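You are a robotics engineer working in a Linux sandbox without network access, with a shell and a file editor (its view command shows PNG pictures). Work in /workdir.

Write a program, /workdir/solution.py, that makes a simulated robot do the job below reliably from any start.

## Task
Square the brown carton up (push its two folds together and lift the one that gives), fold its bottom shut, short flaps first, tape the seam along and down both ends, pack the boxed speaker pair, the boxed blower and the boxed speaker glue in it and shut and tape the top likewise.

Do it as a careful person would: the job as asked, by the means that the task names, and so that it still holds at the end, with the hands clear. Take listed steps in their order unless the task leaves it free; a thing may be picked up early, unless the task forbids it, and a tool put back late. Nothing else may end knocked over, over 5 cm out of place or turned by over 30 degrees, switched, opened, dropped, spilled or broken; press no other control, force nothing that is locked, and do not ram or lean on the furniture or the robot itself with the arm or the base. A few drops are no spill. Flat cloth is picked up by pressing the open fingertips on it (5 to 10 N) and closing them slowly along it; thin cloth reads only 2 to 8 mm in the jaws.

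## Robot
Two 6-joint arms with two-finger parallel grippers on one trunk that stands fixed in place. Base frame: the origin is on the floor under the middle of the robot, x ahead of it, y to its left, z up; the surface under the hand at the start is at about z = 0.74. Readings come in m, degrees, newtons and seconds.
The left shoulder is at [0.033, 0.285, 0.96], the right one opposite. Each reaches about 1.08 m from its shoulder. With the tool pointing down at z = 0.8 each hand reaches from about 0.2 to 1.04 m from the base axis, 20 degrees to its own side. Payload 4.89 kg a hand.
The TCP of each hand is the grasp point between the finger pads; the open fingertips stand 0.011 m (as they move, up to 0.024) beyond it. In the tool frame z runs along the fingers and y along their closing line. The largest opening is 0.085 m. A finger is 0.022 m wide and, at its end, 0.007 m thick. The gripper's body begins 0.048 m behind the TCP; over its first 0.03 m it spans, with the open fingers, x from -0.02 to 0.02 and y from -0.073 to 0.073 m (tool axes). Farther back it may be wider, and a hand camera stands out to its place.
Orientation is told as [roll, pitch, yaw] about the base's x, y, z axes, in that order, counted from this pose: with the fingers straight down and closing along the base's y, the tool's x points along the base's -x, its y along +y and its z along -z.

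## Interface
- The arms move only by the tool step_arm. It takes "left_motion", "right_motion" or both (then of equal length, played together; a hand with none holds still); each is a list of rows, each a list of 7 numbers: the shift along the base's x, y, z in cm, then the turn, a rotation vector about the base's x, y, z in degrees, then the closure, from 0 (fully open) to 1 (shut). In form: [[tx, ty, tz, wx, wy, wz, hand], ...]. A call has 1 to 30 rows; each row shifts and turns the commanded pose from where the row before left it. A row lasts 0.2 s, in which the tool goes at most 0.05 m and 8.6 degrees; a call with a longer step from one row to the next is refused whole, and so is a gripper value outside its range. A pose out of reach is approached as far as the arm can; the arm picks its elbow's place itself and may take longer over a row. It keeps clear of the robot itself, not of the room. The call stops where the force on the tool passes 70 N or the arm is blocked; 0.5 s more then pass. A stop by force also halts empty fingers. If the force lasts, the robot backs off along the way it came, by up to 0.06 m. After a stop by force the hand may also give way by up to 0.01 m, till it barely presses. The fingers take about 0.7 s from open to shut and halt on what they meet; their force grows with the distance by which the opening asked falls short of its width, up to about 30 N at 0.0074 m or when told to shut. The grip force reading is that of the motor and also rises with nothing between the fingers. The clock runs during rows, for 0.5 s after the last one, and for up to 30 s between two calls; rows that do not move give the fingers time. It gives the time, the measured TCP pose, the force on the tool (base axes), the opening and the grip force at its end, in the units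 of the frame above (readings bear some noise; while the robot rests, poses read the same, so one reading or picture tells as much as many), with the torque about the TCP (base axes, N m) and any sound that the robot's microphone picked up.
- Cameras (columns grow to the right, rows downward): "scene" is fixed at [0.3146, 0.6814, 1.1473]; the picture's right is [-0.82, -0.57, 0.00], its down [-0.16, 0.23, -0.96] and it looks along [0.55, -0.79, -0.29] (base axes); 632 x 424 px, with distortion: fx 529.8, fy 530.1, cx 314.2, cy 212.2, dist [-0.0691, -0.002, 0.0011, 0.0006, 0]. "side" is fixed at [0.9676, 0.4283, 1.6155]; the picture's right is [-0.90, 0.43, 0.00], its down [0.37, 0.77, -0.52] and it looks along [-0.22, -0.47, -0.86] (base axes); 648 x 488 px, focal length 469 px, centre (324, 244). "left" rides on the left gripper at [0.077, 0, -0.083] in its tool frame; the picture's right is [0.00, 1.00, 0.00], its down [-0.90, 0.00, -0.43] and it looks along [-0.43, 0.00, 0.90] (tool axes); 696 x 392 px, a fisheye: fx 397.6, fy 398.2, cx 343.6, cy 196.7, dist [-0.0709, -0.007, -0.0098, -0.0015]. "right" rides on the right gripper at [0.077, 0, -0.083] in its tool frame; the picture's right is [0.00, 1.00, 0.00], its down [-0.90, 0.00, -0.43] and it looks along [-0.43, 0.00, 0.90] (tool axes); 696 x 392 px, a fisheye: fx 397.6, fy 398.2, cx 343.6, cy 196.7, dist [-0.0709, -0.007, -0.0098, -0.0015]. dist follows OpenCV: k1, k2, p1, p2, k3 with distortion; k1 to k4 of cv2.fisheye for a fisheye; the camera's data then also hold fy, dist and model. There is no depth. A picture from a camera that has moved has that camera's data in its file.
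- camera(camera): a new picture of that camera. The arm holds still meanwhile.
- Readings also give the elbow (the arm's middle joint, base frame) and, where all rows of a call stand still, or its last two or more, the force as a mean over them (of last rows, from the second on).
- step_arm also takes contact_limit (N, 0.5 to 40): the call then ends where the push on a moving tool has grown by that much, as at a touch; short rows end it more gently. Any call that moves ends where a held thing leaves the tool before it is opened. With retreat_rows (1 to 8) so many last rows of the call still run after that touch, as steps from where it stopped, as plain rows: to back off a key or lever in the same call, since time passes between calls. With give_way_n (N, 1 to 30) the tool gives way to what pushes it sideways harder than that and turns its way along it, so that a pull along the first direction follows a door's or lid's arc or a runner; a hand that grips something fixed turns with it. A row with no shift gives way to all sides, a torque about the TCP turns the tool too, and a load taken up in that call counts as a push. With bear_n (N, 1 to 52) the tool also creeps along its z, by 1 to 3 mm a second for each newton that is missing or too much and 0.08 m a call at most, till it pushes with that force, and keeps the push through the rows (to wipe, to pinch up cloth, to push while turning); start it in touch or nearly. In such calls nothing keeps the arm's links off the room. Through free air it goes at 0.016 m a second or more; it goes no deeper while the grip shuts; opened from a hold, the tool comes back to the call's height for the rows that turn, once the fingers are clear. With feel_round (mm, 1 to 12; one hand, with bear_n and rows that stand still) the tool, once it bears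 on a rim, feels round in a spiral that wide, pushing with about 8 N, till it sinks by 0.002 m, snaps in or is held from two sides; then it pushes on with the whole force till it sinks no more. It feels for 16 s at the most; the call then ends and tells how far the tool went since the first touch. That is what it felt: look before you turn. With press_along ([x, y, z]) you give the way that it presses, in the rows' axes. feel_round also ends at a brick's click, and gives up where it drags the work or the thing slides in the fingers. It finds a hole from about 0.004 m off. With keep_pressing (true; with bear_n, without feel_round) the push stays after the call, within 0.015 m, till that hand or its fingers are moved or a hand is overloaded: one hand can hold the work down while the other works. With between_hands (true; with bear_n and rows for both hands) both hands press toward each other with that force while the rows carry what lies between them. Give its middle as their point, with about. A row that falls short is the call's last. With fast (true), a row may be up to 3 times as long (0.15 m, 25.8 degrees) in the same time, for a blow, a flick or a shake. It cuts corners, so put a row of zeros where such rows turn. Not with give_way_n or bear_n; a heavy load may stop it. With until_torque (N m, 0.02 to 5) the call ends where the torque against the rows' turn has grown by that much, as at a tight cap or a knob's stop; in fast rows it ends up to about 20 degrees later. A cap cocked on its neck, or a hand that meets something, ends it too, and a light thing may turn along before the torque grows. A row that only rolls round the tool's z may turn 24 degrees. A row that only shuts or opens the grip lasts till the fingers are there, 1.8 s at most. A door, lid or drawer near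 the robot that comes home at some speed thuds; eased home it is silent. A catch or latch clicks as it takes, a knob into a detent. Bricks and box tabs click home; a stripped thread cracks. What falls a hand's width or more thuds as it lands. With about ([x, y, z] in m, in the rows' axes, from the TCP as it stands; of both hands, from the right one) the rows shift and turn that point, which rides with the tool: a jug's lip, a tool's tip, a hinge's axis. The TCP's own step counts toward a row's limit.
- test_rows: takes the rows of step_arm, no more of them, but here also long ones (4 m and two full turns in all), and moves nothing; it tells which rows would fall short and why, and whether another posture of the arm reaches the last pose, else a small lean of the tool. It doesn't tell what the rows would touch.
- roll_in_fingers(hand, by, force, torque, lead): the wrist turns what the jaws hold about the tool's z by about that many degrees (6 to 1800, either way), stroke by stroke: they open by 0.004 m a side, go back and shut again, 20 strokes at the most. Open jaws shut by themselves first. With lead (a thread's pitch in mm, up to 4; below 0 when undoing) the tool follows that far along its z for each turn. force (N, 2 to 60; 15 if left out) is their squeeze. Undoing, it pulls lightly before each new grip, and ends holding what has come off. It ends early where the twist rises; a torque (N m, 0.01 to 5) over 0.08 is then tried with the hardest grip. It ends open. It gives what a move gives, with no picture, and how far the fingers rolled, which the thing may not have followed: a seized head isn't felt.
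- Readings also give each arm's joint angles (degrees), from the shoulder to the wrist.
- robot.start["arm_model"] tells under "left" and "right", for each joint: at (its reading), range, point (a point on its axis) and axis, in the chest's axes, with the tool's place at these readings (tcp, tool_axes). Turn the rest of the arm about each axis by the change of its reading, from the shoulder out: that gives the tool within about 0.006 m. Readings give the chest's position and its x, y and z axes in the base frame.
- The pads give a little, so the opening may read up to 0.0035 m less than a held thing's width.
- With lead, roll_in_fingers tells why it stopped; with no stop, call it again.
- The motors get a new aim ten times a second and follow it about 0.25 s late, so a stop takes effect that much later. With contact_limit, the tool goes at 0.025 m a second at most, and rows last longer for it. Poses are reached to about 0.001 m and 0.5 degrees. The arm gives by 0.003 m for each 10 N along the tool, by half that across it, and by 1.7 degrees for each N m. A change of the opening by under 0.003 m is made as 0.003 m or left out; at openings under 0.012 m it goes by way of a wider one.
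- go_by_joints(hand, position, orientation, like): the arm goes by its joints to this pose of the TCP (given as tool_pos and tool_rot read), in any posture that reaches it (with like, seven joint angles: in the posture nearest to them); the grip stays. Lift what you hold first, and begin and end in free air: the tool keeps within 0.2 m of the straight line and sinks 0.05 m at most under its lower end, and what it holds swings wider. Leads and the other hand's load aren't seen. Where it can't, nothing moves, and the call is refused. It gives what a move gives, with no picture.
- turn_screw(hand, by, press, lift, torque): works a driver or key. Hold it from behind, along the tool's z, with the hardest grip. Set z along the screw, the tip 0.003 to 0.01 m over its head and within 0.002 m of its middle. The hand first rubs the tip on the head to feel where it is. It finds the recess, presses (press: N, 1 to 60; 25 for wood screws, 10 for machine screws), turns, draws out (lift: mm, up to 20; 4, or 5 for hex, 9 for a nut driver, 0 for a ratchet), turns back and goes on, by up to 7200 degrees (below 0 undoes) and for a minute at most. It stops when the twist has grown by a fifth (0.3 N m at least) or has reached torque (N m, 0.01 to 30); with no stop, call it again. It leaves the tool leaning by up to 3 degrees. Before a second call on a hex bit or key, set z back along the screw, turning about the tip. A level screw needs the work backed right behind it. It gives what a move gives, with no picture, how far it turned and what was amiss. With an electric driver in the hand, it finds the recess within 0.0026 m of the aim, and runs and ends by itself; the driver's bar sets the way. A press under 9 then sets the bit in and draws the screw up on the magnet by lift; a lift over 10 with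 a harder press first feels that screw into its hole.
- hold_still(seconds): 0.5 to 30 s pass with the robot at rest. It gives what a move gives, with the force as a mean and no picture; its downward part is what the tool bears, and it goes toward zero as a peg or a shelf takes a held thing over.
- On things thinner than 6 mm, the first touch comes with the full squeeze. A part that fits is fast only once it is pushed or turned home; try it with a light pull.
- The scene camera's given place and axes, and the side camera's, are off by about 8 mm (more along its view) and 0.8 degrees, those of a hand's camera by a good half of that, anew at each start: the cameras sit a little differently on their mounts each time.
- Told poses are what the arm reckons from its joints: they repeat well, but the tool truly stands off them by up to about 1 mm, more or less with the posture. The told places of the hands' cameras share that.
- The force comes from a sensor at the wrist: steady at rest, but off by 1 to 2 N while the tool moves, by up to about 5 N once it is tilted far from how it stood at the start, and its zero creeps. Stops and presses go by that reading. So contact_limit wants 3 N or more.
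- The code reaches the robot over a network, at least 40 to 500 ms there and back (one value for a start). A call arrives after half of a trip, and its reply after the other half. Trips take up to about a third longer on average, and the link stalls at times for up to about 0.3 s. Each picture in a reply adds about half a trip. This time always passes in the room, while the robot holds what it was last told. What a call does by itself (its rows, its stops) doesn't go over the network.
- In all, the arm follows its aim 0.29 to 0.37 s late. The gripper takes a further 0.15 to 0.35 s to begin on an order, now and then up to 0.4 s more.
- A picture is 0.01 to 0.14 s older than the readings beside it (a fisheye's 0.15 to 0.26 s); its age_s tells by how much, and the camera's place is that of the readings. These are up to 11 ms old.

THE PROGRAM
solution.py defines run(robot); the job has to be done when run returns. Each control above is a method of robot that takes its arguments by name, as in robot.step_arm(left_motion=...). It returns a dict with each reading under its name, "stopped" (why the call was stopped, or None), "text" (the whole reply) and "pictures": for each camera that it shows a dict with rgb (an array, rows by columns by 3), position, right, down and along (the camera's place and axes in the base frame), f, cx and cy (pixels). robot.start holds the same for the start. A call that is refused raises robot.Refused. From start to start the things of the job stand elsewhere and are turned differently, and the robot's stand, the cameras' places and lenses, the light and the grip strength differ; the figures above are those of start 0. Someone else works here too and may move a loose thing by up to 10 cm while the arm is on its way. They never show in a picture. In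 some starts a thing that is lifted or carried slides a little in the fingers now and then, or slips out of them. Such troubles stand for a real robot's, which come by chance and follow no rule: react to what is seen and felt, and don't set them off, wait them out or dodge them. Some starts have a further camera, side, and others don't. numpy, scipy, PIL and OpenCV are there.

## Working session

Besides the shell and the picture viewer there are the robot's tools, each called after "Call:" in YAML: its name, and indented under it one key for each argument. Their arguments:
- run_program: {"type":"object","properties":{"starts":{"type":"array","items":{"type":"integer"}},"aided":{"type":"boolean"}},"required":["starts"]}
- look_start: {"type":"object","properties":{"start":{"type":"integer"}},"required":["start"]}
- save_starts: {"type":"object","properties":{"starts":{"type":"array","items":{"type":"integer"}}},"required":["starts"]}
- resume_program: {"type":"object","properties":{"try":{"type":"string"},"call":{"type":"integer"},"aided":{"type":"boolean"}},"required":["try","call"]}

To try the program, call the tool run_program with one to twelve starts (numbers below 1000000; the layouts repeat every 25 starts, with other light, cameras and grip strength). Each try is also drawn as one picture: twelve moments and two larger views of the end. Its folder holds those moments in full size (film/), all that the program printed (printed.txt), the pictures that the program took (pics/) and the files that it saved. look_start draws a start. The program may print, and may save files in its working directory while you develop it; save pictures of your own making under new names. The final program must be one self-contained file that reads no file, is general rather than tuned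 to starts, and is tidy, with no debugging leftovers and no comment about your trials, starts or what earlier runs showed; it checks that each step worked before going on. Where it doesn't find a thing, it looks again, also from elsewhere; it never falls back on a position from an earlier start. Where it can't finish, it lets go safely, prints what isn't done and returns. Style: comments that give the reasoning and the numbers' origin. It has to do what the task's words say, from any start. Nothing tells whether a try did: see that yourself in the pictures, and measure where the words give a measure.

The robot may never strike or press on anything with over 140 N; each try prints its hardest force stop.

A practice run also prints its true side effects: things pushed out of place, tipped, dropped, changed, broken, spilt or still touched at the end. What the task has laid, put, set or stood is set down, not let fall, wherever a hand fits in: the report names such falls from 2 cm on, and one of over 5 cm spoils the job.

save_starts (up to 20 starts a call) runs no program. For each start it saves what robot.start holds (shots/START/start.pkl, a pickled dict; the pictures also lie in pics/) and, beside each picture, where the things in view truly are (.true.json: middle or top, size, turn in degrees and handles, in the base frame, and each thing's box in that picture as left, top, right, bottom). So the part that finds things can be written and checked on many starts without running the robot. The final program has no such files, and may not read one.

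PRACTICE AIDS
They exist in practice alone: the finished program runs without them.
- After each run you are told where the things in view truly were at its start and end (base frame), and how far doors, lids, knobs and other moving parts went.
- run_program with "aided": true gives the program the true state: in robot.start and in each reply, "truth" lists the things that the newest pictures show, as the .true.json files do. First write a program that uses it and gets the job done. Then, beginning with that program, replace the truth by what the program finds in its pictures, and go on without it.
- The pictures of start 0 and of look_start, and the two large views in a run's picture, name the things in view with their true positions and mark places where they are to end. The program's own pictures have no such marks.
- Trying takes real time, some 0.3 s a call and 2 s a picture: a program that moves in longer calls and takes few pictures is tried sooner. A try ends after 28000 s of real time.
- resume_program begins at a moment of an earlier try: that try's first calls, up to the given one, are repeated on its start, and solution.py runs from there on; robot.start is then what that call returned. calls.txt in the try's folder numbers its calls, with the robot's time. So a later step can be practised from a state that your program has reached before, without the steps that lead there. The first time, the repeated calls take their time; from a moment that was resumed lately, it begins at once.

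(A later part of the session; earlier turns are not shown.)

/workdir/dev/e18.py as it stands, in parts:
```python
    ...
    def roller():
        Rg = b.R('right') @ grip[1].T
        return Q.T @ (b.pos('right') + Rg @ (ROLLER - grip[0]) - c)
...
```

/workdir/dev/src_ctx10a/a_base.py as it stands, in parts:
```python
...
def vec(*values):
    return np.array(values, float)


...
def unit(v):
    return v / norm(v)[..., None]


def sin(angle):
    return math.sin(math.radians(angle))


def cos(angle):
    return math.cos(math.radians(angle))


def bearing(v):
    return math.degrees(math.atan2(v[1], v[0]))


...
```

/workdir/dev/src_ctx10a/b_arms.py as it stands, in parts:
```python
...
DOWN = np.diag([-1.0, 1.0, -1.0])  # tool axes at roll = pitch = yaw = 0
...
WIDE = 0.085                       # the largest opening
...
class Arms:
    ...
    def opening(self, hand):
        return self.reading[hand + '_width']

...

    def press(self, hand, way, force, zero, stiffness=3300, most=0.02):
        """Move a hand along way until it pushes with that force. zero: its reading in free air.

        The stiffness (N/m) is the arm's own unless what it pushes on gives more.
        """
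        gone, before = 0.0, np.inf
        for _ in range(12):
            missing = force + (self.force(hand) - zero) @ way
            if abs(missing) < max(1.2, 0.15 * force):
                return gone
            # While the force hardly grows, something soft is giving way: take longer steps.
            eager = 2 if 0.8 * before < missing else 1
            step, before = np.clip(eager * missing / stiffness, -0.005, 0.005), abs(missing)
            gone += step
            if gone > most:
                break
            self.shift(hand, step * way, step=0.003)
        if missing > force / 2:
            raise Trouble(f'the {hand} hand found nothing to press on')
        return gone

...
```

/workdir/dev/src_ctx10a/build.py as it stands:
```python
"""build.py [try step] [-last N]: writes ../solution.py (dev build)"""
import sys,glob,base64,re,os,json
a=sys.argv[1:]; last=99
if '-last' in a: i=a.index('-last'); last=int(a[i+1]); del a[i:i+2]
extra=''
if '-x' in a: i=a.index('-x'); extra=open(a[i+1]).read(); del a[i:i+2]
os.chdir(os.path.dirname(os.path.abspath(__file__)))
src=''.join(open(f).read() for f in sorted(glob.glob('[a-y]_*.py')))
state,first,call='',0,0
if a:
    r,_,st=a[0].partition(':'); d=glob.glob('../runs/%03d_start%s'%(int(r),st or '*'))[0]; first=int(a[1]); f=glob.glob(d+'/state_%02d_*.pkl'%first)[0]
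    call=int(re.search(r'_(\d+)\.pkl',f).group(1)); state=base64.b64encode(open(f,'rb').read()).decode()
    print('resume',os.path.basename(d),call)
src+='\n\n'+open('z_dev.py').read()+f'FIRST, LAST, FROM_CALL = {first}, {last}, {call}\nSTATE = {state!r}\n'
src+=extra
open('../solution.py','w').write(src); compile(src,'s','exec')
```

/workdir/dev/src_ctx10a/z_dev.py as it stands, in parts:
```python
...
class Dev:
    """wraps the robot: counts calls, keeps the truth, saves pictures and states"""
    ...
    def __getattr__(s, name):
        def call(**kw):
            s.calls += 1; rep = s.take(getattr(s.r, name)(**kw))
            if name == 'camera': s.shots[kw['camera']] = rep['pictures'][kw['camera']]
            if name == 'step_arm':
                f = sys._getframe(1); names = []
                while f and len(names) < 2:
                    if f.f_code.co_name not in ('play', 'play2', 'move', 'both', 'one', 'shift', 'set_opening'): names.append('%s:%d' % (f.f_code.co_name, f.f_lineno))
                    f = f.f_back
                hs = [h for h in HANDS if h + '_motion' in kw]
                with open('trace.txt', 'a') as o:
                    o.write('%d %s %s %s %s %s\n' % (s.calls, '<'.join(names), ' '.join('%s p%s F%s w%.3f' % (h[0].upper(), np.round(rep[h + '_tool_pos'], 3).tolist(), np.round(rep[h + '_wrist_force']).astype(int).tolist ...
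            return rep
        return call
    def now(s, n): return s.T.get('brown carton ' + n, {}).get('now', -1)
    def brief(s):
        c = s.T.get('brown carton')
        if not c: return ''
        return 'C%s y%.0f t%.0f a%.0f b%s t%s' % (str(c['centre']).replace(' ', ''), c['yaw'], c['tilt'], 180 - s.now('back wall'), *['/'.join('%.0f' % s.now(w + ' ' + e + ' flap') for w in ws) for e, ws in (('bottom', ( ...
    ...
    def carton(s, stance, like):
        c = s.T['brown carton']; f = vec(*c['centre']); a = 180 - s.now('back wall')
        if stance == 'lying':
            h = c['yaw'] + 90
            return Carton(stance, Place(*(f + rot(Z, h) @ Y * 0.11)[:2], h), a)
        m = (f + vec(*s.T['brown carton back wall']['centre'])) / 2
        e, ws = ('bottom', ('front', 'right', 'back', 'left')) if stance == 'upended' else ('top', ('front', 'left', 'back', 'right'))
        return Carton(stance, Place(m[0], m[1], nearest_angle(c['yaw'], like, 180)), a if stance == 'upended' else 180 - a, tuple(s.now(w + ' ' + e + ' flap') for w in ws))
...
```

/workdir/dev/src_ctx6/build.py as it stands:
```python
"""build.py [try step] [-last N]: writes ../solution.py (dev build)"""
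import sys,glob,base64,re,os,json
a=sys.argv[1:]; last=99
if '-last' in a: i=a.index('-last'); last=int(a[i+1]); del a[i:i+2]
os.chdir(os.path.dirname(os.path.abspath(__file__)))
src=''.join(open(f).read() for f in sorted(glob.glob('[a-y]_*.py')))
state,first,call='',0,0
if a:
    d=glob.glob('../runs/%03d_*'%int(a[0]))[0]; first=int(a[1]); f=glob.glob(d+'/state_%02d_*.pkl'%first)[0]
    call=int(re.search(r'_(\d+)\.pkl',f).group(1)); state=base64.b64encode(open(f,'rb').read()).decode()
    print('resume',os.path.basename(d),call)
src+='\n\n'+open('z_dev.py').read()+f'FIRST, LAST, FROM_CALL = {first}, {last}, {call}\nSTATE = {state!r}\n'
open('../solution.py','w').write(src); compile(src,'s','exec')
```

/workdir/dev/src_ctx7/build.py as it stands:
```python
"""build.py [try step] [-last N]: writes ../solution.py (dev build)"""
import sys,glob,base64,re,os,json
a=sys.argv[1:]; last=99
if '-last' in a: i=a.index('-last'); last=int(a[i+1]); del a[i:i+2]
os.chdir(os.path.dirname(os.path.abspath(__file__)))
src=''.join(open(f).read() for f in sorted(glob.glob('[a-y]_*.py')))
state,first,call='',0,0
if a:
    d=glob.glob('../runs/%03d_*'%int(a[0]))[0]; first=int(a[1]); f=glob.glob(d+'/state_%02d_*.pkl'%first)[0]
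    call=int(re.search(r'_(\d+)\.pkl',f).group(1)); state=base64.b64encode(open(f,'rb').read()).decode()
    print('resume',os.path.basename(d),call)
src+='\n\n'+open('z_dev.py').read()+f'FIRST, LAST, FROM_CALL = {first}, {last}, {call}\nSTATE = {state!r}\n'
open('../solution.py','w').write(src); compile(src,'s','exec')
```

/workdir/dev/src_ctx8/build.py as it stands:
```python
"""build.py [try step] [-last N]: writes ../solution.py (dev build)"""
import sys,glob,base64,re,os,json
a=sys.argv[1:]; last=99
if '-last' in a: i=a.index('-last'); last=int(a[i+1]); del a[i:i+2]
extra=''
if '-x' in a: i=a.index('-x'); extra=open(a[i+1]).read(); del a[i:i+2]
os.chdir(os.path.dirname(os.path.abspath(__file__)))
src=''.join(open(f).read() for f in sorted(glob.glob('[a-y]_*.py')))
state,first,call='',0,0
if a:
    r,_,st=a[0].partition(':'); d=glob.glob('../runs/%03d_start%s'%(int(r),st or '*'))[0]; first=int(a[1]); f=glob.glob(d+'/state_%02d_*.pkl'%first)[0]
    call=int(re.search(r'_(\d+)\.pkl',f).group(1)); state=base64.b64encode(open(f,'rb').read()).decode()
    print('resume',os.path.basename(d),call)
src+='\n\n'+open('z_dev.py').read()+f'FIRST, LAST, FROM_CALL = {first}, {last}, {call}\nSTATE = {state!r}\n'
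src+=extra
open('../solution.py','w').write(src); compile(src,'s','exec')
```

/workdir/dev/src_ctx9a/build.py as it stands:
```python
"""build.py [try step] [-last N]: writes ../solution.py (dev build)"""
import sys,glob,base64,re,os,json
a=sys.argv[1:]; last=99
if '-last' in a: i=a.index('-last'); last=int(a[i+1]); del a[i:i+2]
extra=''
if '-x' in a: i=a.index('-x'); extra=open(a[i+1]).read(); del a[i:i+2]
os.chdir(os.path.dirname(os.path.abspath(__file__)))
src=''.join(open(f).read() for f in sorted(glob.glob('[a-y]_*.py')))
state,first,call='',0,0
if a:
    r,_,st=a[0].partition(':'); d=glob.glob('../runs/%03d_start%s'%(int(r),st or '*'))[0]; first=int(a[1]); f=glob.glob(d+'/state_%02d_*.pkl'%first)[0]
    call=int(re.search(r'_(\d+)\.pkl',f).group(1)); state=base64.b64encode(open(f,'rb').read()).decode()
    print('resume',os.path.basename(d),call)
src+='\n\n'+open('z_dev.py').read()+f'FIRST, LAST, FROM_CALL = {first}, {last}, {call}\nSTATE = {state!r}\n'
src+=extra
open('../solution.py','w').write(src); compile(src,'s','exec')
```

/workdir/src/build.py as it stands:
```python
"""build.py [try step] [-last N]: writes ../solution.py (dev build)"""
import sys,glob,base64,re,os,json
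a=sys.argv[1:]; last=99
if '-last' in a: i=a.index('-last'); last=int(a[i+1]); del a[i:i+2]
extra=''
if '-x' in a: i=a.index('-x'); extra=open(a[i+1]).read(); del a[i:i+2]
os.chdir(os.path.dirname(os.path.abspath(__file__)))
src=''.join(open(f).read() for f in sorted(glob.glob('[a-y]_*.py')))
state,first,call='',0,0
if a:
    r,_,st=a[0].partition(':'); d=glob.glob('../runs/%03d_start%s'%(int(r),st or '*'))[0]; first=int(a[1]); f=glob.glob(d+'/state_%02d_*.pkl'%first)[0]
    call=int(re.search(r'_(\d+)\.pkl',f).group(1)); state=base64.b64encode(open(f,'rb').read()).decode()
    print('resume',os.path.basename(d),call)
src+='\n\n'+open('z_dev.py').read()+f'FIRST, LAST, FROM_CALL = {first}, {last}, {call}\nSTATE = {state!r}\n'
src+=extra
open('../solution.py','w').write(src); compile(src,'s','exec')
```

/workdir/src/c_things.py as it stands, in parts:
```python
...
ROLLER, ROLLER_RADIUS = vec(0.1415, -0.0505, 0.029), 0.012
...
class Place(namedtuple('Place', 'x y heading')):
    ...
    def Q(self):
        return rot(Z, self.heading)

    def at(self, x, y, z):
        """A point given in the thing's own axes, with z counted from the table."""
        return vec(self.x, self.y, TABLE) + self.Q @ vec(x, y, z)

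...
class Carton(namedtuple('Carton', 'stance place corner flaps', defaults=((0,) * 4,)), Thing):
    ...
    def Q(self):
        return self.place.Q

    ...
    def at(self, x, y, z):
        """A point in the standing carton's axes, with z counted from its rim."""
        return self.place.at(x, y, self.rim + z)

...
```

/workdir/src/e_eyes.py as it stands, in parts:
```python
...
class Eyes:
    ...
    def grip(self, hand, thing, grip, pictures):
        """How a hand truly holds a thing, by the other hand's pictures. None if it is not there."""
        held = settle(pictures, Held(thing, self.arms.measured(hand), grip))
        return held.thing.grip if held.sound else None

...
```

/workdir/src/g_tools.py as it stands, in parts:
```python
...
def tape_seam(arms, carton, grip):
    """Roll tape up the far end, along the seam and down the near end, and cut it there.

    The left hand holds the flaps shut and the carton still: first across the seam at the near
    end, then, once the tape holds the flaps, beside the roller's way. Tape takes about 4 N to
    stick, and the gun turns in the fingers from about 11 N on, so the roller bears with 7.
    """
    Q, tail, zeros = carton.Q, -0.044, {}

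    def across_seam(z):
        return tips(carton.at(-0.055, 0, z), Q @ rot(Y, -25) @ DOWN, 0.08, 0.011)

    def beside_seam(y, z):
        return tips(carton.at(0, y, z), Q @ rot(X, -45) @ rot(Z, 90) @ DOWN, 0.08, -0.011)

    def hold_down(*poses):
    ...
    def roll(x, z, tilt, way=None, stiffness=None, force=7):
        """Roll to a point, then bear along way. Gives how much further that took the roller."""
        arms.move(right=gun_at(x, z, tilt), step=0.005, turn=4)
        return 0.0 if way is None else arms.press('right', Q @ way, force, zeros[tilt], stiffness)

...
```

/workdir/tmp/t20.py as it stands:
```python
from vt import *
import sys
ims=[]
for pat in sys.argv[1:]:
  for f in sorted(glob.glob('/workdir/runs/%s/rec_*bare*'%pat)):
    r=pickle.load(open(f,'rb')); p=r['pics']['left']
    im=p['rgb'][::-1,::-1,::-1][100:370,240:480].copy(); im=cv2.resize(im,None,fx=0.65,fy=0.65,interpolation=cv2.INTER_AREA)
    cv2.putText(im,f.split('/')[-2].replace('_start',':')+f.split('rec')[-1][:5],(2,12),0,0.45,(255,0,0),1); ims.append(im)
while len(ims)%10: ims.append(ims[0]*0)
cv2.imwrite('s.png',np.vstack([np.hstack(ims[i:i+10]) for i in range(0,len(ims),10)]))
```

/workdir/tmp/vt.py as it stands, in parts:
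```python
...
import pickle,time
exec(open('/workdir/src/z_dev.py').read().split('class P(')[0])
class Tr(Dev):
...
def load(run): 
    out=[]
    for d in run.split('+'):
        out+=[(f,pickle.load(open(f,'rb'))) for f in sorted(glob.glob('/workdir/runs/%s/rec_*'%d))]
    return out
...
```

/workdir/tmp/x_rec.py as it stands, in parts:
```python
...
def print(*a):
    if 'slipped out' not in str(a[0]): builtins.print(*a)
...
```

View /workdir/runs/078_start91/film.png

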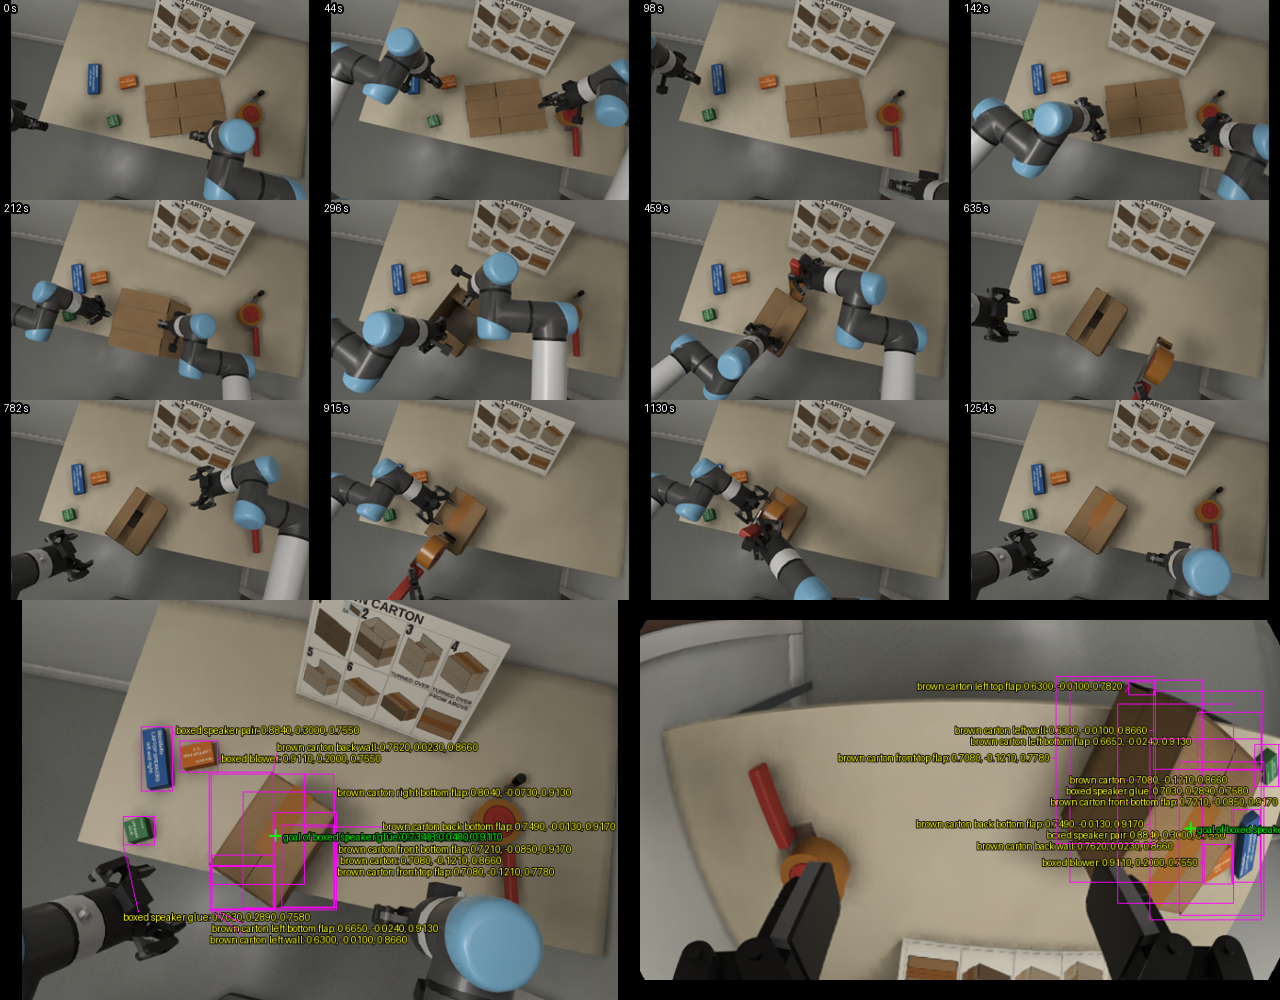

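```bash
cd /workdir; cp -r src dev/src_ctx11a; cat tmp/ed.py; python - <<'E'
s=open('src/z_dev.py').read()
s=s.replace("""s.brief(), (rep['stopped'] or '')[:60], ' '.join(re.findall(r'heard: .*', rep['text']))))""","""s.brief(), (rep['stopped'] or '')[:60], ' '.join(re.findall(r'heard: .*', rep['text'])) + s.roller(rep, names)))""")
s=s.replace("""    def now(s, n):""","""    def roller(s, rep, names):
        if not any('roll' in n for n in names) or 'red tape gun' not in s.T: return ''
        g = s.T['red tape gun']; up = s.T['brown carton']['centre'][2] > 0.83
        c = s.carton('upended' if up else 'upright', -22); d = unit(c.Q.T @ (vec(*g['centre']) - g['handles'][0])); o = c.Q.T @ (vec(*g['centre']) - c.at(0, 0, 0))
        a = unit(-Y + d * d[1]); b = np.cross(a, d); k = bearing((0.094, 0.0175)); x = d * cos(k) - b * sin(k); y = np.cross(a, x)
        return ' ROLLER %s tilt %.1f side %.1f gt %d gf %.1f T%s' % (np.round(1e3 * (o + ROLLER[0] * x + ROLLER[1] * y)).astype(int).tolist(), bearing((-x[2], x[0])), math.degrees(math.asin(d[1])), g['tilt'], rep['right_grasp_force'], np.round(c.Q.T @ rep['right_wrist_torque'], 2).tolist())
    def now(s, n):""")
open('src/z_dev.py','w').write(s)
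s=open('src/b_arms.py').read()
s=s.replace("""            if abs(missing) < max(1.2, 0.15 * force):
                return gone
""","""            is_prised = hand in self.holding and self.opening(hand) > widest
            if abs(missing) < max(1.2, 0.15 * force) or missing > 0 and is_prised:
                return gone
""").replace("stiffness=3300, most=0.02):","stiffness=3300, most=0.02, widest=WIDE):")
open('src/b_arms.py','w').write(s)
s=open('src/g_tools.py').read()
s=s.replace("force, zeros[tilt], stiffness)","force, zeros[tilt], stiffness, widest=widest)").replace("Q, tail, zeros = carton.Q, -0.044, {}","Q, tail, zeros, widest = carton.Q, -0.044, {}, arms.opening('right') + 0.0006")
open('src/g_tools.py','w').write(s)
E
python src/build.py 78:91 6 -last 7
```

```text
def sub(f,a,b,n=1):
    s=open('/workdir/src/'+f).read(); assert s.count(a)>=1,(f,a); assert n!=1 or s.count(a)==1,(f,a,s.count(a)); open('/workdir/src/'+f,'w').write(s.replace(a,b))
def between(f,a,b,new):
    s=open('/workdir/src/'+f).read(); assert s.count(a)==1,(f,a,s.count(a)); i=s.index(a); j=s.index(b,i+1) if b else len(s); open('/workdir/src/'+f,'w').write(s[:i]+new+s[j:])
resume 078_start91 183
```

Call:
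resume_program:
  try: "078_start91"
  call: 183
  aided: true

```text
start 91: the program ran to its end; ended at 578 s after 95 calls; force stops 0; side effects: none; picture: runs/079_start91/film.png
truly, at the start (base frame, m): brown carton middle [0.837, -0.169, 0.742], turned -71.0 degrees; boxed speaker pair middle [0.901, 0.224, 0.755], turned -165.0 degrees; brown carton inside top [0.795, -0.183, 0.818], turned -71.0 degrees; boxed blower middle [0.92, 0.055, 0.755], turned 114.0 degrees; boxed speaker glue middle [0.721, 0.075, 0.758], turned -150.0 degrees; brown carton back bottom flap middle [0.802, -0.34, 0.751], turned to 0.0 degrees (shut 90.0, open 0.0); brown carton front bottom flap middle [0.753, -0.198, 0.742], turned to 0.0 degrees (shut 90.0, open 0.0); brown carton left bottom flap middle [0.745, -0.163, 0.748], turned to 0.0 degrees (shut 90.0, open 0.0); brown carton back wall middle [0.886, -0.311, 0.751], turned to 178.0 degrees (shut 90.0, open 0.0); brown carton left wall middle [0.826, -0.136, 0.748], turned to 2.0 degrees (shut 90.0, open 0.0); red tape gun middle [0.848, -0.556, 0.769], turned 10.0 degrees; brown carton back top flap middle [0.97, -0.282, 0.751], turned to 0.0 degrees (shut 90.0, open 0.0); brown carton front top flap middle [0.921, -0.14, 0.742], turned to 0.0 degrees (shut 90.0, open 0.0); brown carton left top flap middle [0.906, -0.108, 0.748], turned to 0.0 degrees (shut 90.0, open 0.0)
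truly, at the end (base frame, m): brown carton middle [0.702, -0.124, 0.866], turned -18.0 degrees; boxed speaker pair middle [0.884, 0.3, 0.755], turned -157.0 degrees; brown carton inside top [0.726, -0.051, 0.911], turned -18.0 degrees; boxed blower middle [0.911, 0.2, 0.755], turned 114.0 degrees; boxed speaker glue middle [0.703, 0.289, 0.758], turned -150.0 degrees; brown carton left bottom flap middle [0.659, -0.03, 0.912], turned to 91.3 degrees (shut 90.0, open 0.0); brown carton left wall middle [0.623, -0.017, 0.866], turned to 87.4 degrees (shut 90.0, open 0.0); brown carton back bottom flap middle [0.744, -0.016, 0.917], turned to 90.3 degrees (shut 90.0, open 0.0); brown carton front bottom flap middle [0.714, -0.088, 0.917], turned to 90.2 degrees (shut 90.0, open 0.0); brown carton back wall middle [0.756, 0.02, 0.866], turned to 92.6 degrees (shut 90.0, open 0.0); brown carton right bottom flap middle [0.8, -0.074, 0.913], turned to 90.0 degrees (shut 90.0, open 0.0); brown carton left top flap middle [0.623, -0.017, 0.782], turned to 0.0 degrees (shut 90.0, open 0.0); brown carton back top flap middle [0.756, 0.019, 0.778], turned to 1.9 degrees (shut 90.0, open 0.0); brown carton right wall middle [0.835, -0.087, 0.866], turned to 87.4 degrees (shut 90.0, open 0.0); brown carton front top flap middle [0.702, -0.123, 0.778], turned to 0.6 degrees (shut 90.0, open 0.0)
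truly, parts that move: brown carton back bottom flap turns from 90 (shut) to 0 (open) degrees: 0 at the start, -1.2 to 90.5 on the way, 90.3 at the end; brown carton front bottom flap turns from 90 (shut) to 0 (open) degrees: 0 at the start, -1.5 to 90.3 on the way, 90.2 at the end; brown carton left bottom flap turns from 90 (shut) to 0 (open) degrees: 0 at the start, 0 to 163.7 on the way, 91.3 at the end; brown carton back wall turns from 90 (shut) to 0 (open) degrees: 178 at the start, 45 to 178 on the way, 92.6 at the end; brown carton left wall turns from 90 (shut) to 0 (open) degrees: 2 at the start, 2 to 135 on the way, 87.4 at the end; brown carton back top flap turns from 90 (shut) to 0 (open) degrees: 0 at the start, 0 to 1.9 on the way, 1.9 at the end; brown carton front top flap turns from 90 (shut) to 0 (open) degrees: 0 at the start, 0 to 1.9 on the way, 0.6 at the end; brown carton left top flap turns from 90 (shut) to 0 (open) degrees: 0 at the start, 0 to 0 on the way, 0 at the end
[194] grip tape gun (-0.056 -0.018 0.027 40.4) was (-0.054 -0.018 0.028 33) true (-0.057 -0.017 0.026 40.9)
[278] 6@183 t=578 C[0.702,-0.124,0.866] y-18 t90 a87 b90/90/90/91 t1/0/2/-0
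```

```bash
cd /workdir; cat > tmp/tr.sh <<'E'
grep ROLLER runs/$1/trace.txt | sed -e 's/ C\[.*b\([0-9\/]*\) t[-0-9\/]*/ /' -e 's/roll:[0-9]*<tape_seam//' -e 's/press:[0-9]*<roll:[0-9]*/   p/' -e 's/ o\[[-0-9,]*\]//' -e 's/R p\[[-0-9.,]*\]//' -e 's/heard: //' -e 's/ROLLER//' -e 's/, /,/g' -e 's/  */ /g'
E
sh tmp/tr.sh 079_start91
```

```text
216 :1479 F[3,0,-5] w0.022 [125,-3,-45] tilt -3.5 side -0.2 gt 90 gf 19.7 T[0.08,-0.68,-0.09]
217 p F[5,0,-5] w0.022 rip [128,-3,-46] tilt -1.6 side -0.3 gt 89 gf 19.8 T[0.12,-0.9,-0.06]
218 p F[6,-1,-5] w0.022 [126,-3,-45] tilt -1.5 side -0.3 gt 89 gf 19.9 T[0.1,-0.93,-0.02]
219 :1479 F[5,0,-6] w0.023 rip [126,-4,-33] tilt -1.4 side -0.8 gt 89 gf 19.7 T[0.04,-0.94,-0.1]
220 :1479 F[5,-1,-6] w0.023 [127,-5,-18] tilt -1.3 side -0.8 gt 89 gf 19.6 T[0.04,-0.91,-0.07]
221 :1479 F[4,-1,-5] w0.023 rip [124,-5,-5] tilt -1.9 side -1.0 gt 89 gf 19.1 T[0.09,-0.81,-0.09]
222 :1484 F[3,0,-4] w0.023 [121,-5,6] tilt -2.7 side -0.6 gt 89 gf 19.7 T[0.06,-0.45,-0.09]
223 :1486 F[4,0,-1] w0.023 rip [114,-5,13] tilt -2.7 side -0.6 gt 89 gf 19.4 T[0.16,-0.39,-0.02]
224 :1488 F[0,1,-3] w0.022 [91,-6,14] tilt -5.8 side -1.0 gt 89 gf 19.7 T[0.2,0.07,-0.08]
225 p F[1,0,2] w0.022 [93,-6,14] tilt -5.2 side -0.8 gt 89 gf 19.8 T[0.19,0.16,-0.07]
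226 :1488 F[2,1,3] w0.022 rip,rip [48,-6,14] tilt -5.2 side -0.8 gt 89 gf 19.6 T[0.13,0.23,-0.02]
227 :1488 F[2,0,2] w0.022 rip [7,-5,14] tilt -5.2 side -0.8 gt 89 gf 19.9 T[0.11,0.25,0.0]
235 :1498 F[1,1,2] w0.022 rip [-19,-9,14] tilt 20.8 side -1.8 gt 89 gf 20.4 T[0.11,-0.35,-0.09]
236 :1498 F[0,1,-2] w0.022 rip,rip [-48,-8,13] tilt 46.0 side -1.7 gt 88 gf 19.4 T[0.09,-0.4,-0.23]
237 p F[1,2,0] w0.022 [-48,-7,14] tilt 46.3 side -1.5 gt 88 gf 19.1 T[0.08,-0.46,-0.2]
238 p F[-1,2,2] w0.022 [-47,-8,13] tilt 46.4 side -2.1 gt 88 gf 19.6 T[0.05,-0.55,-0.21]
239 :1498 F[1,2,-1] w0.022 rip [-73,-8,14] tilt 63.6 side -1.8 gt 88 gf 19.8 T[0.07,-0.61,-0.27]
240 p F[0,2,0] w0.022 [-73,-8,14] tilt 63.6 side -1.8 gt 88 gf 20.0 T[0.07,-0.68,-0.31]
241 p F[-1,2,1] w0.022 [-72,-8,13] tilt 63.6 side -1.8 gt 88 gf 19.8 T[0.08,-0.8,-0.32]
242 :1498 F[1,2,0] w0.022 rip,rip [-102,-10,13] tilt 71.6 side -2.5 gt 88 gf 19.6 T[0.04,-0.62,-0.34]
243 p F[-1,2,0] w0.022 [-101,-8,15] tilt 72.1 side -2.0 gt 88 gf 19.7 T[0.05,-0.66,-0.36]
244 :1500 F[-2,3,-3] w0.022 [-122,-8,6] tilt 69.7 side -2.0 gt 89 gf 19.9 T[0.13,-0.01,-0.26]
245 :1501 F[0,2,-5] w0.022 [-128,-10,-2] tilt 69.2 side -2.5 gt 89 gf 20.2 T[0.11,0.14,-0.33]
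246 :1502 F[0,3,-4] w0.022 [-130,-10,-5] tilt 69.7 side -2.7 gt 89 gf 20.1 T[-0.03,0.24,-0.32]
248 :1508 F[-1,2,-5] w0.022 [-127,-9,-11] tilt 69.2 side -2.5 gt 89 gf 19.9 T[0.04,0.19,-0.33]
249 p F[-5,4,-5] w0.022 rip [-127,-10,-14] tilt 67.9 side -2.7 gt 90 gf 19.8 T[0.13,0.47,-0.36]
250 p F[-5,4,-4] w0.022 [-127,-13,-16] tilt 67.2 side -3.5 gt 91 gf 19.6 T[0.1,0.61,-0.28]
251 :1508 F[-4,4,-5] w0.022 rip [-127,-13,-26] tilt 67.2 side -3.5 gt 91 gf 19.4 T[0.11,0.47,-0.37]
252 p F[-5,5,-4] w0.023 [-126,-13,-26] tilt 67.2 side -3.5 gt 91 gf 19.9 T[0.15,0.6,-0.28]
253 :1508 F[-5,4,-4] w0.023 [-127,-13,-36] tilt 66.6 side -3.5 gt 91 gf 19.8 T[0.11,0.63,-0.31]
254 :1508 F[-5,4,-4] w0.023 rip [-127,-15,-40] tilt 66.7 side -4.0 gt 91 gf 19.3 T[0.07,0.65,-0.27]
255 :1515 F[0,2,-5] w0.022 [-129,-14,-34] tilt 38.5 side -3.8 gt 89 gf 19.5 T[0.05,0.12,-0.2]
256 :1515 F[-3,3,-4] w0.022 snap [-131,-11,-35] tilt 34.8 side -3.2 gt 89 gf 20.3 T[0.07,0.46,-0.16]
```

```bash
cd /workdir/tmp; python t20.py '078*' '079*'; cat t22.py; python t22.py '078*' | cut -c1-150; grep -n "def bare_parts" -A42 ../src/e_eyes.py
```

```text
from vt import *
import sys
from multiprocessing import Pool
def job(run):
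    recs=load(run); E=Replay(recs); E.survey(); out=[]
    for k,(f,r) in enumerate(recs):
        if r['tag']!='bare_parts': continue
        E.k=k; P=E.shoot(); st='upended' if r['truth']['brown carton']['centre'][2]>0.83 else 'upright'
        c=E.T.carton(st,-22)
        j=max(i for i in range(k) if recs[i][1]['tag']=='close_up' and len(recs[i][1]['pics'])==2); E.k=j
        c=settle(E.shoot(),c).thing
        def row(picture,xs,zs):
            spots=np.array([[c.at(x,y,z) for x in xs for z in zs] for y in (-0.008,0.008,-0.05,0.05)])
            tint=picture.sample(picture.raw_tint,picture.pixels(spots)).sum(-1)
            d=tint[:2]-np.nanmedian(tint[2:])
            return ''.join('?' if np.isnan(a+b) else '.' if min(a,b)>0.15 else 'o' if max(a,b)>0.15 else 'X' for a,b in d.T)
        down=np.arange(-0.006,-0.062,-0.004)
        out.append('%s %s %s %s %s'%(run[:3]+run[-2:],f.split('rec_')[1][:4],row(P[0],[-END-0.002],down)[::-1],row(P[0],np.linspace(-0.11,0.11,45),[0.002]),row(P[1],[END+0.002],down)))
    return out
if __name__=='__main__':
    runs=[os.path.basename(d) for p in sys.argv[1:] for d in sorted(glob.glob('/workdir/runs/'+p)) if glob.glob(d+'/rec*bare*')]
    with Pool(2) as p:
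        for l in p.map(job,runs): print('\n'.join(l))
07860 0304 o............. ............................................. ..............
07860 0569 .............. ............................................. ..............
07875 0282 .............. ............................................. ..............
07875 0543 .............. ............................................. ..............
07877 0280 .............. ............................................. ..............
07877 0542 .............. ............................................. ..............
07880 0291 .............. ............................................. ..............
07880 0547 .............. ............................................. ..............
07883 0276 .............. ............................................. ..............
07883 0530 .............. ............................................. ..............
07884 0281 XXXXXXXXXXXXXX ............................................o ..............
07884 0379 .............. ............................................o ..............
07884 0639 .............. ............................................. ..............
07886 0301 .............. ............................................X ..............
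07886 0594 .............. ............................................o ..............
07890 0298 o............. ............................................. ..............
07890 0551 .............. ............................................. ..............
07891 0298 XXXXXXXXXXXXXX XXXXXXXXXXXXXXXXooooooooooooXXXXXXXXXXXXXXXXX XXXX..........
07891 0400 XXXXXXXXXXXXXX XXXXXXXXXXXXXXXXooooooooooooXXXXXXXXXXXXXXXXX XXXo..........
07891 0517 XXXXXXXXXXXXXX XXXXXXXXXXXXXXo.............................. ..............
07891 0642 XXXXXXXXXXXXXX XXXXXXXXXXXXXXo.............................. ..............
07893 0284 .............. ............................................. ..............
07893 0557 .............. ............................................. ..............
169:    def bare_parts(self, carton):
170-        """Where the seam or an end of the shut carton shows no tape."""
171-        pictures = self.shoot(left=view(carton.at(-0.27, 0.1, 0.24), carton.at(-0.02, 0, 0)),
172-                              right=view(carton.at(0.25, -0.22, 0.12), carton.at(END, 0, -0.02)))
173-        self.arms.move(right=aloft(*carton.at(0, -0.28, 0.2)))
174-
175-        def taped(picture, xs, zs):
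176-            """Shade strengthens the card's tint too, so the middle is compared with the card beside it."""
177-            spots = np.array([[carton.at(x, y, z) for x in xs for z in zs] for y in (-0.008, 0.008, -0.05, 0.05)])
178-            tint = picture.sample(picture.raw_tint, picture.pixels(spots)).sum(-1)
179-            return np.mean(tint[:2] > np.nanmedian(tint[2:]) + 0.15) > 0.95
180-
181-        down = np.linspace(-0.01, -0.04, 14)
182-        parts = {'the seam': taped(pictures[0], np.linspace(-0.104, 0.104, 41), [0.002]),
183-                 'the near end': taped(pictures[0], [-END - 0.002], down),
184-                 'the far end': taped(pictures[1], [END + 0.002], down)}
185-        return [name for name in parts if not parts[name]]
186-
187-
```

View /workdir/tmp/s.png

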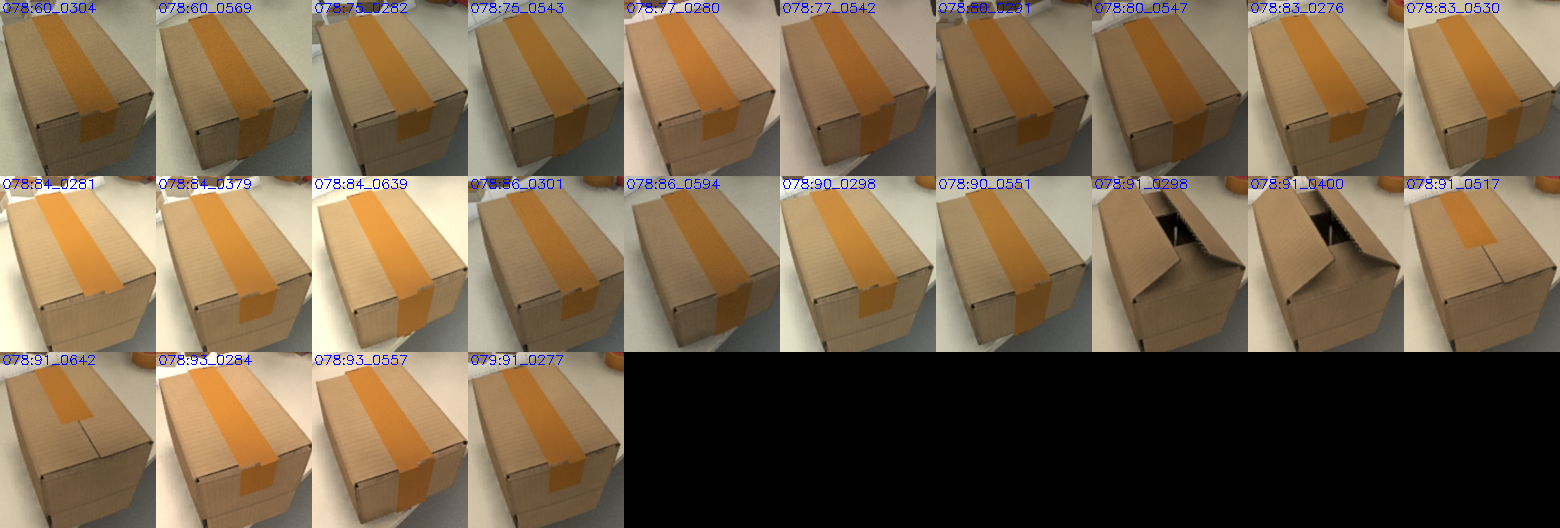

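```bash
cd /workdir; cat > tmp/x1.py <<'E'
def scratch(job):
    for _ in range(2):
        rep = DEV.hold_still(seconds=0.5)
        print(DEV.roller(rep, ['roll']), DEV.T['red tape gun'], rep['right_tool_pos'], rep['right_tool_rot'])
E
python src/build.py 78:91 6 -last 7 -x tmp/x1.py
```

```text
resume 078_start91 183
```

Call:
resume_program:
  try: "078_start91"
  call: 460
  aided: true

```text
start 91: the program ran to its end; ended at 914 s after 2 calls; force stops 0; side effects: spares carton back bottom is still touched; spares gun is still touched; picture: runs/080_start91/film.png
truly, at the start (base frame, m): brown carton middle [0.837, -0.169, 0.742], turned -71.0 degrees; boxed speaker pair middle [0.901, 0.224, 0.755], turned -165.0 degrees; brown carton inside top [0.795, -0.183, 0.818], turned -71.0 degrees; boxed blower middle [0.92, 0.055, 0.755], turned 114.0 degrees; boxed speaker glue middle [0.721, 0.075, 0.758], turned -150.0 degrees; brown carton back bottom flap middle [0.802, -0.34, 0.751], turned to 0.0 degrees (shut 90.0, open 0.0); brown carton front bottom flap middle [0.753, -0.198, 0.742], turned to 0.0 degrees (shut 90.0, open 0.0); brown carton left bottom flap middle [0.745, -0.163, 0.748], turned to 0.0 degrees (shut 90.0, open 0.0); brown carton back wall middle [0.886, -0.311, 0.751], turned to 178.0 degrees (shut 90.0, open 0.0); brown carton left wall middle [0.826, -0.136, 0.748], turned to 2.0 degrees (shut 90.0, open 0.0); red tape gun middle [0.848, -0.556, 0.769], turned 10.0 degrees; brown carton back top flap middle [0.97, -0.282, 0.751], turned to 0.0 degrees (shut 90.0, open 0.0); brown carton front top flap middle [0.921, -0.14, 0.742], turned to 0.0 degrees (shut 90.0, open 0.0); brown carton left top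 flap middle [0.906, -0.108, 0.748], turned to 0.0 degrees (shut 90.0, open 0.0)
truly, at the end (base frame, m): brown carton middle [0.703, -0.12, 0.866], turned -20.0 degrees; boxed speaker pair middle [0.884, 0.3, 0.755], turned -157.0 degrees; brown carton inside top [0.73, -0.048, 0.911], turned -20.0 degrees; boxed blower middle [0.911, 0.2, 0.755], turned 114.0 degrees; boxed speaker glue middle [0.703, 0.289, 0.758], turned -150.0 degrees; brown carton back bottom flap middle [0.746, -0.013, 0.917], turned to 90.3 degrees (shut 90.0, open 0.0); brown carton back wall middle [0.759, 0.023, 0.866], turned to 91.3 degrees (shut 90.0, open 0.0); red tape gun middle [0.621, -0.017, 1.064], turned -24.0 degrees; brown carton left bottom flap middle [0.662, -0.023, 0.912], turned to 91.1 degrees (shut 90.0, open 0.0); brown carton front bottom flap middle [0.716, -0.084, 0.917], turned to 90.2 degrees (shut 90.0, open 0.0); brown carton right bottom flap middle [0.801, -0.073, 0.913], turned to 90.0 degrees (shut 90.0, open 0.0); brown carton left wall middle [0.626, -0.009, 0.866], turned to 88.7 degrees (shut 90.0, open 0.0); brown carton right wall middle [0.836, -0.087, 0.866], turned to 88.7 degrees (shut 90.0, open 0.0); brown carton back top flap middle [0.759, 0.022, 0.778], turned to 2.5 degrees (shut 90.0, open 0.0); brown carton left top flap middle [0.626, -0.01, 0.781], turned to 0.0 degrees (shut 90.0, open 0.0); brown carton right top flap middle [0.836, -0.087, 0.781], turned to -0.0 degrees (shut 90.0, open 0.0)
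truly, parts that move: brown carton back bottom flap turns from 90 (shut) to 0 (open) degrees: 0 at the start, 0 to 90.4 on the way, 90.3 at the end; brown carton front bottom flap turns from 90 (shut) to 0 (open) degrees: 0 at the start, 0 to 90.3 on the way, 90.2 at the end; brown carton left bottom flap turns from 90 (shut) to 0 (open) degrees: 0 at the start, 0 to 91.4 on the way, 91.1 at the end; brown carton back wall turns from 90 (shut) to 0 (open) degrees: 178 at the start, 91 to 178 on the way, 91.3 at the end; brown carton left wall turns from 90 (shut) to 0 (open) degrees: 2 at the start, 2 to 89 on the way, 88.7 at the end; brown carton back top flap turns from 90 (shut) to 0 (open) degrees: 0 at the start, -0.5 to 3.2 on the way, 2.5 at the end; brown carton front top flap turns from 90 (shut) to 0 (open) degrees: 0 at the start, -0.2 to 1.9 on the way, -0.1 at the end; brown carton left top flap turns from 90 (shut) to 0 (open) degrees: 0 at the start, 0 to 0 on the way, 0 at the end
 ROLLER [-45, -13, 14] tilt 47.0 side -2.3 gt 88 gf 20.0 T[0.11, -0.54, -0.07] {'name': 'red tape gun', 'centre': [0.621, -0.017, 1.064], 'size': [0.307, 0.125, 0.058], 'yaw': -24.0, 'tilt': 88, 'foot_top_z': [0.913, 1.215], 'handles': [[0.547, 0.014, 1.115]]} [0.572, 0.0064, 1.0905] [57.6, 31.4, -70.8]
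 ROLLER [-45, -13, 14] tilt 47.0 side -2.3 gt 88 gf 19.6 T[0.06, -0.5, -0.11] {'name': 'red tape gun', 'centre': [0.621, -0.017, 1.064], 'size': [0.307, 0.125, 0.058], 'yaw': -24.0, 'tilt': 88, 'foot_top_z': [0.913, 1.215], 'handles': [[0.547, 0.014, 1.115]]} [0.572, 0.0064, 1.0905] [57.6, 31.4, -70.8]
```

```bash
cd /workdir; python - <<'E'
s=open('src/z_dev.py').read()
s=s.replace("""        return ' ROLLER %s tilt %.1f side %.1f gt %d gf %.1f T%s' % (np.round(1e3 * (o + ROLLER[0] * x + ROLLER[1] * y)).astype(int).tolist(), bearing((-x[2], x[0])), math.degrees(math.asin(d[1])), g['tilt'], rep['right_grasp_force'], np.round(c.Q.T @ rep['right_wrist_torque'], 2).tolist())
""","""        r = o + ROLLER[0] * x + ROLLER[1] * y; f = sys._getframe(1)
        while f and f.f_code.co_name != 'tape_seam': f = f.f_back
        if not f: return ''
        plan = f.f_locals['carton']; G = s.grip(vec(*rep['right_tool_pos']), Rotation.from_euler('xyz', rep['right_tool_rot'], degrees=True).as_matrix() @ DOWN)
        return ' ROLLER %s seam %+.0f lean %.1f/%.1f gz %.0f/%.0f gf %.0f' % (np.round(1e3 * r).astype(int).tolist(), 1e3 * (plan.Q.T @ (c.at(r[0], 0, 0) - plan.at(0, 0, 0)))[1], G.lean, f.f_locals['grip'].lean, 1e3 * G.z, 1e3 * f.f_locals['grip'].z, rep['right_grasp_force'])
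""")
open('src/z_dev.py','w').write(s)
E
cd tmp; cat > t23.py <<'E'
from vt import *
import sys
for d in sorted(glob.glob('/workdir/runs/07[5-8]*')):
    out=[]
    for f in sorted(glob.glob(d+'/rec_*gun_grip*')):
        r=pickle.load(open(f,'rb')); D=Dev.__new__(Dev); D.T=r['truth']; p,R=r['poses']['right'][:2]
        g=D.grip(p,R); out.append('%.1f/%.0f'%(g.lean,1e3*g.z))
    print(os.path.basename(d),*out)
E
python t23.py; cat vt.py | head -30; grep -n "def gun_grip" -B22 -A14 ../src/e_eyes.py
```

```text
075_start50
075_start53
075_start60
075_start62
075_start70
075_start74
076_start21
077_start21
077_start50 39.9/26 41.0/27
077_start60 39.4/25 40.5/26 41.8/27
077_start70 39.2/26 41.0/32
077_start74 40.2/25 41.7/26
078_start60 41.2/26 40.1/26
078_start75 40.6/26 44.2/28
078_start77 41.5/26 41.6/26
078_start80 40.4/26 39.9/26
078_start83 40.3/27 39.9/26
078_start84 38.8/26 41.0/26 40.0/26
078_start86 40.4/26 44.4/28
078_start90 40.5/27 40.0/26
078_start91 39.7/25 40.1/25 41.2/26 39.9/25
078_start93 41.4/26 34.4/29
from lib import *
import pickle,time
exec(open('/workdir/src/z_dev.py').read().split('class P(')[0])
class Tr(Dev):
    def __init__(s,T): s.T=T
def load(run): 
    out=[]
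    for d in run.split('+'):
        out+=[(f,pickle.load(open(f,'rb'))) for f in sorted(glob.glob('/workdir/runs/%s/rec_*'%d))]
    return out
def draw(p,thing,rgb):
    solids,colours=thing.solids(),thing.colours
    im=cv2.resize(rgb[...,::-1].copy(),None,fx=2,fy=2,interpolation=cv2.INTER_CUBIC)
    im[cv2.resize(np.isnan(p.raw_tint[...,0]).astype(np.uint8),None,fx=2,fy=2)>0,0]=140
    c,n,f=p.find_edges(thing,3); px=p.pixels(points_of(np.vstack(solids),c))
    for q,ff in zip(px,f): cv2.circle(im,tuple((2*q+0.5).round().astype(int).tolist()),1,(0,255,0) if abs(ff)<2 else (0,0,255),-1)
    return im[::-1,::-1]
class Replay(Eyes):
    def __init__(s,recs): Eyes.__init__(s,None); s.recs=list(recs); s.k=0
    def free(s,**p): return p
    def shoot(s,**p):
        r=s.recs[s.k][1]; s.k+=1; s.rgb=[d['rgb'] for d in r['pics'].values()]; s.T=Tr(r['truth'])
        return [Picture(d,s.cameras[h]) for h,d in r['pics'].items()]
119-        table = find_table(pictures)
120-        gun, *boxes = [self.pick_out(pictures, [thing])[0] or self.find(thing)
121-                       for thing in (Gun(ORIGIN), *(Box(name, ORIGIN) for name in BOXES))]
122-        return table, carton, gun, boxes
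123-
124-    def circle(self, carton):
125-        """The flat carton from several sides and at several spins, which shows how the cameras sit."""
126-        target = middle_of(carton)
127-
128-        def of(offset, spin=0):
129-            return view(target + offset, target, spin)
130-
131-        return (self.shoot(left=of(vec(-0.1, 0.12, 0.38)), right=aloft(0.6, -0.62, 1.08))
132-                + self.shoot(left=of(vec(-0.2, 0.05, 0.33), 60))
133-                + self.shoot(left=aloft(0.62, 0.25, 1.08), right=of(vec(-0.12, -0.05, 0.38)))
134-                + self.shoot(right=of(vec(-0.05, -0.2, 0.33), 70)))
135-
136-    def grip(self, hand, thing, grip, pictures):
137-        """How a hand truly holds a thing, by the other hand's pictures. None if it is not there."""
138-        held = settle(pictures, Held(thing, self.arms.measured(hand), grip))
139-        return held.thing.grip if held.sound else None
140-
141:    def gun_grip(self, grip):
142-        """Show the gun to the left hand, from the side on which its slipping is plainest."""
143-        shown = Pose(vec(0.66, -0.4, 1.02), rot(Y, -30) @ DOWN)
144-        target = shown.p + 0.08 * X
145-        for offset in (vec(-0.04, 0.36, 0.12), vec(0.02, 0.34, 0.2)):
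146-            seen = self.grip('right', Gun(ORIGIN), grip, self.shoot(left=view(target + offset, target), right=shown))
147-            if seen:
148-                break
149-        self.arms.move(left=aloft(0.66, 0.15, 1.15, -60))
150-        return seen
151-
152-    def box_grip(self, box, grip):
153-        """Look from the right at the box that the left hand holds over the carton."""
154-        target = self.arms.aim['left'].p
155-        for offset in (vec(-0.17, -0.27, 0.17), vec(-0.08, -0.3, 0.22)):
```

```bash
cd /workdir; python src/build.py -last 7
```

```text
(no output)
```

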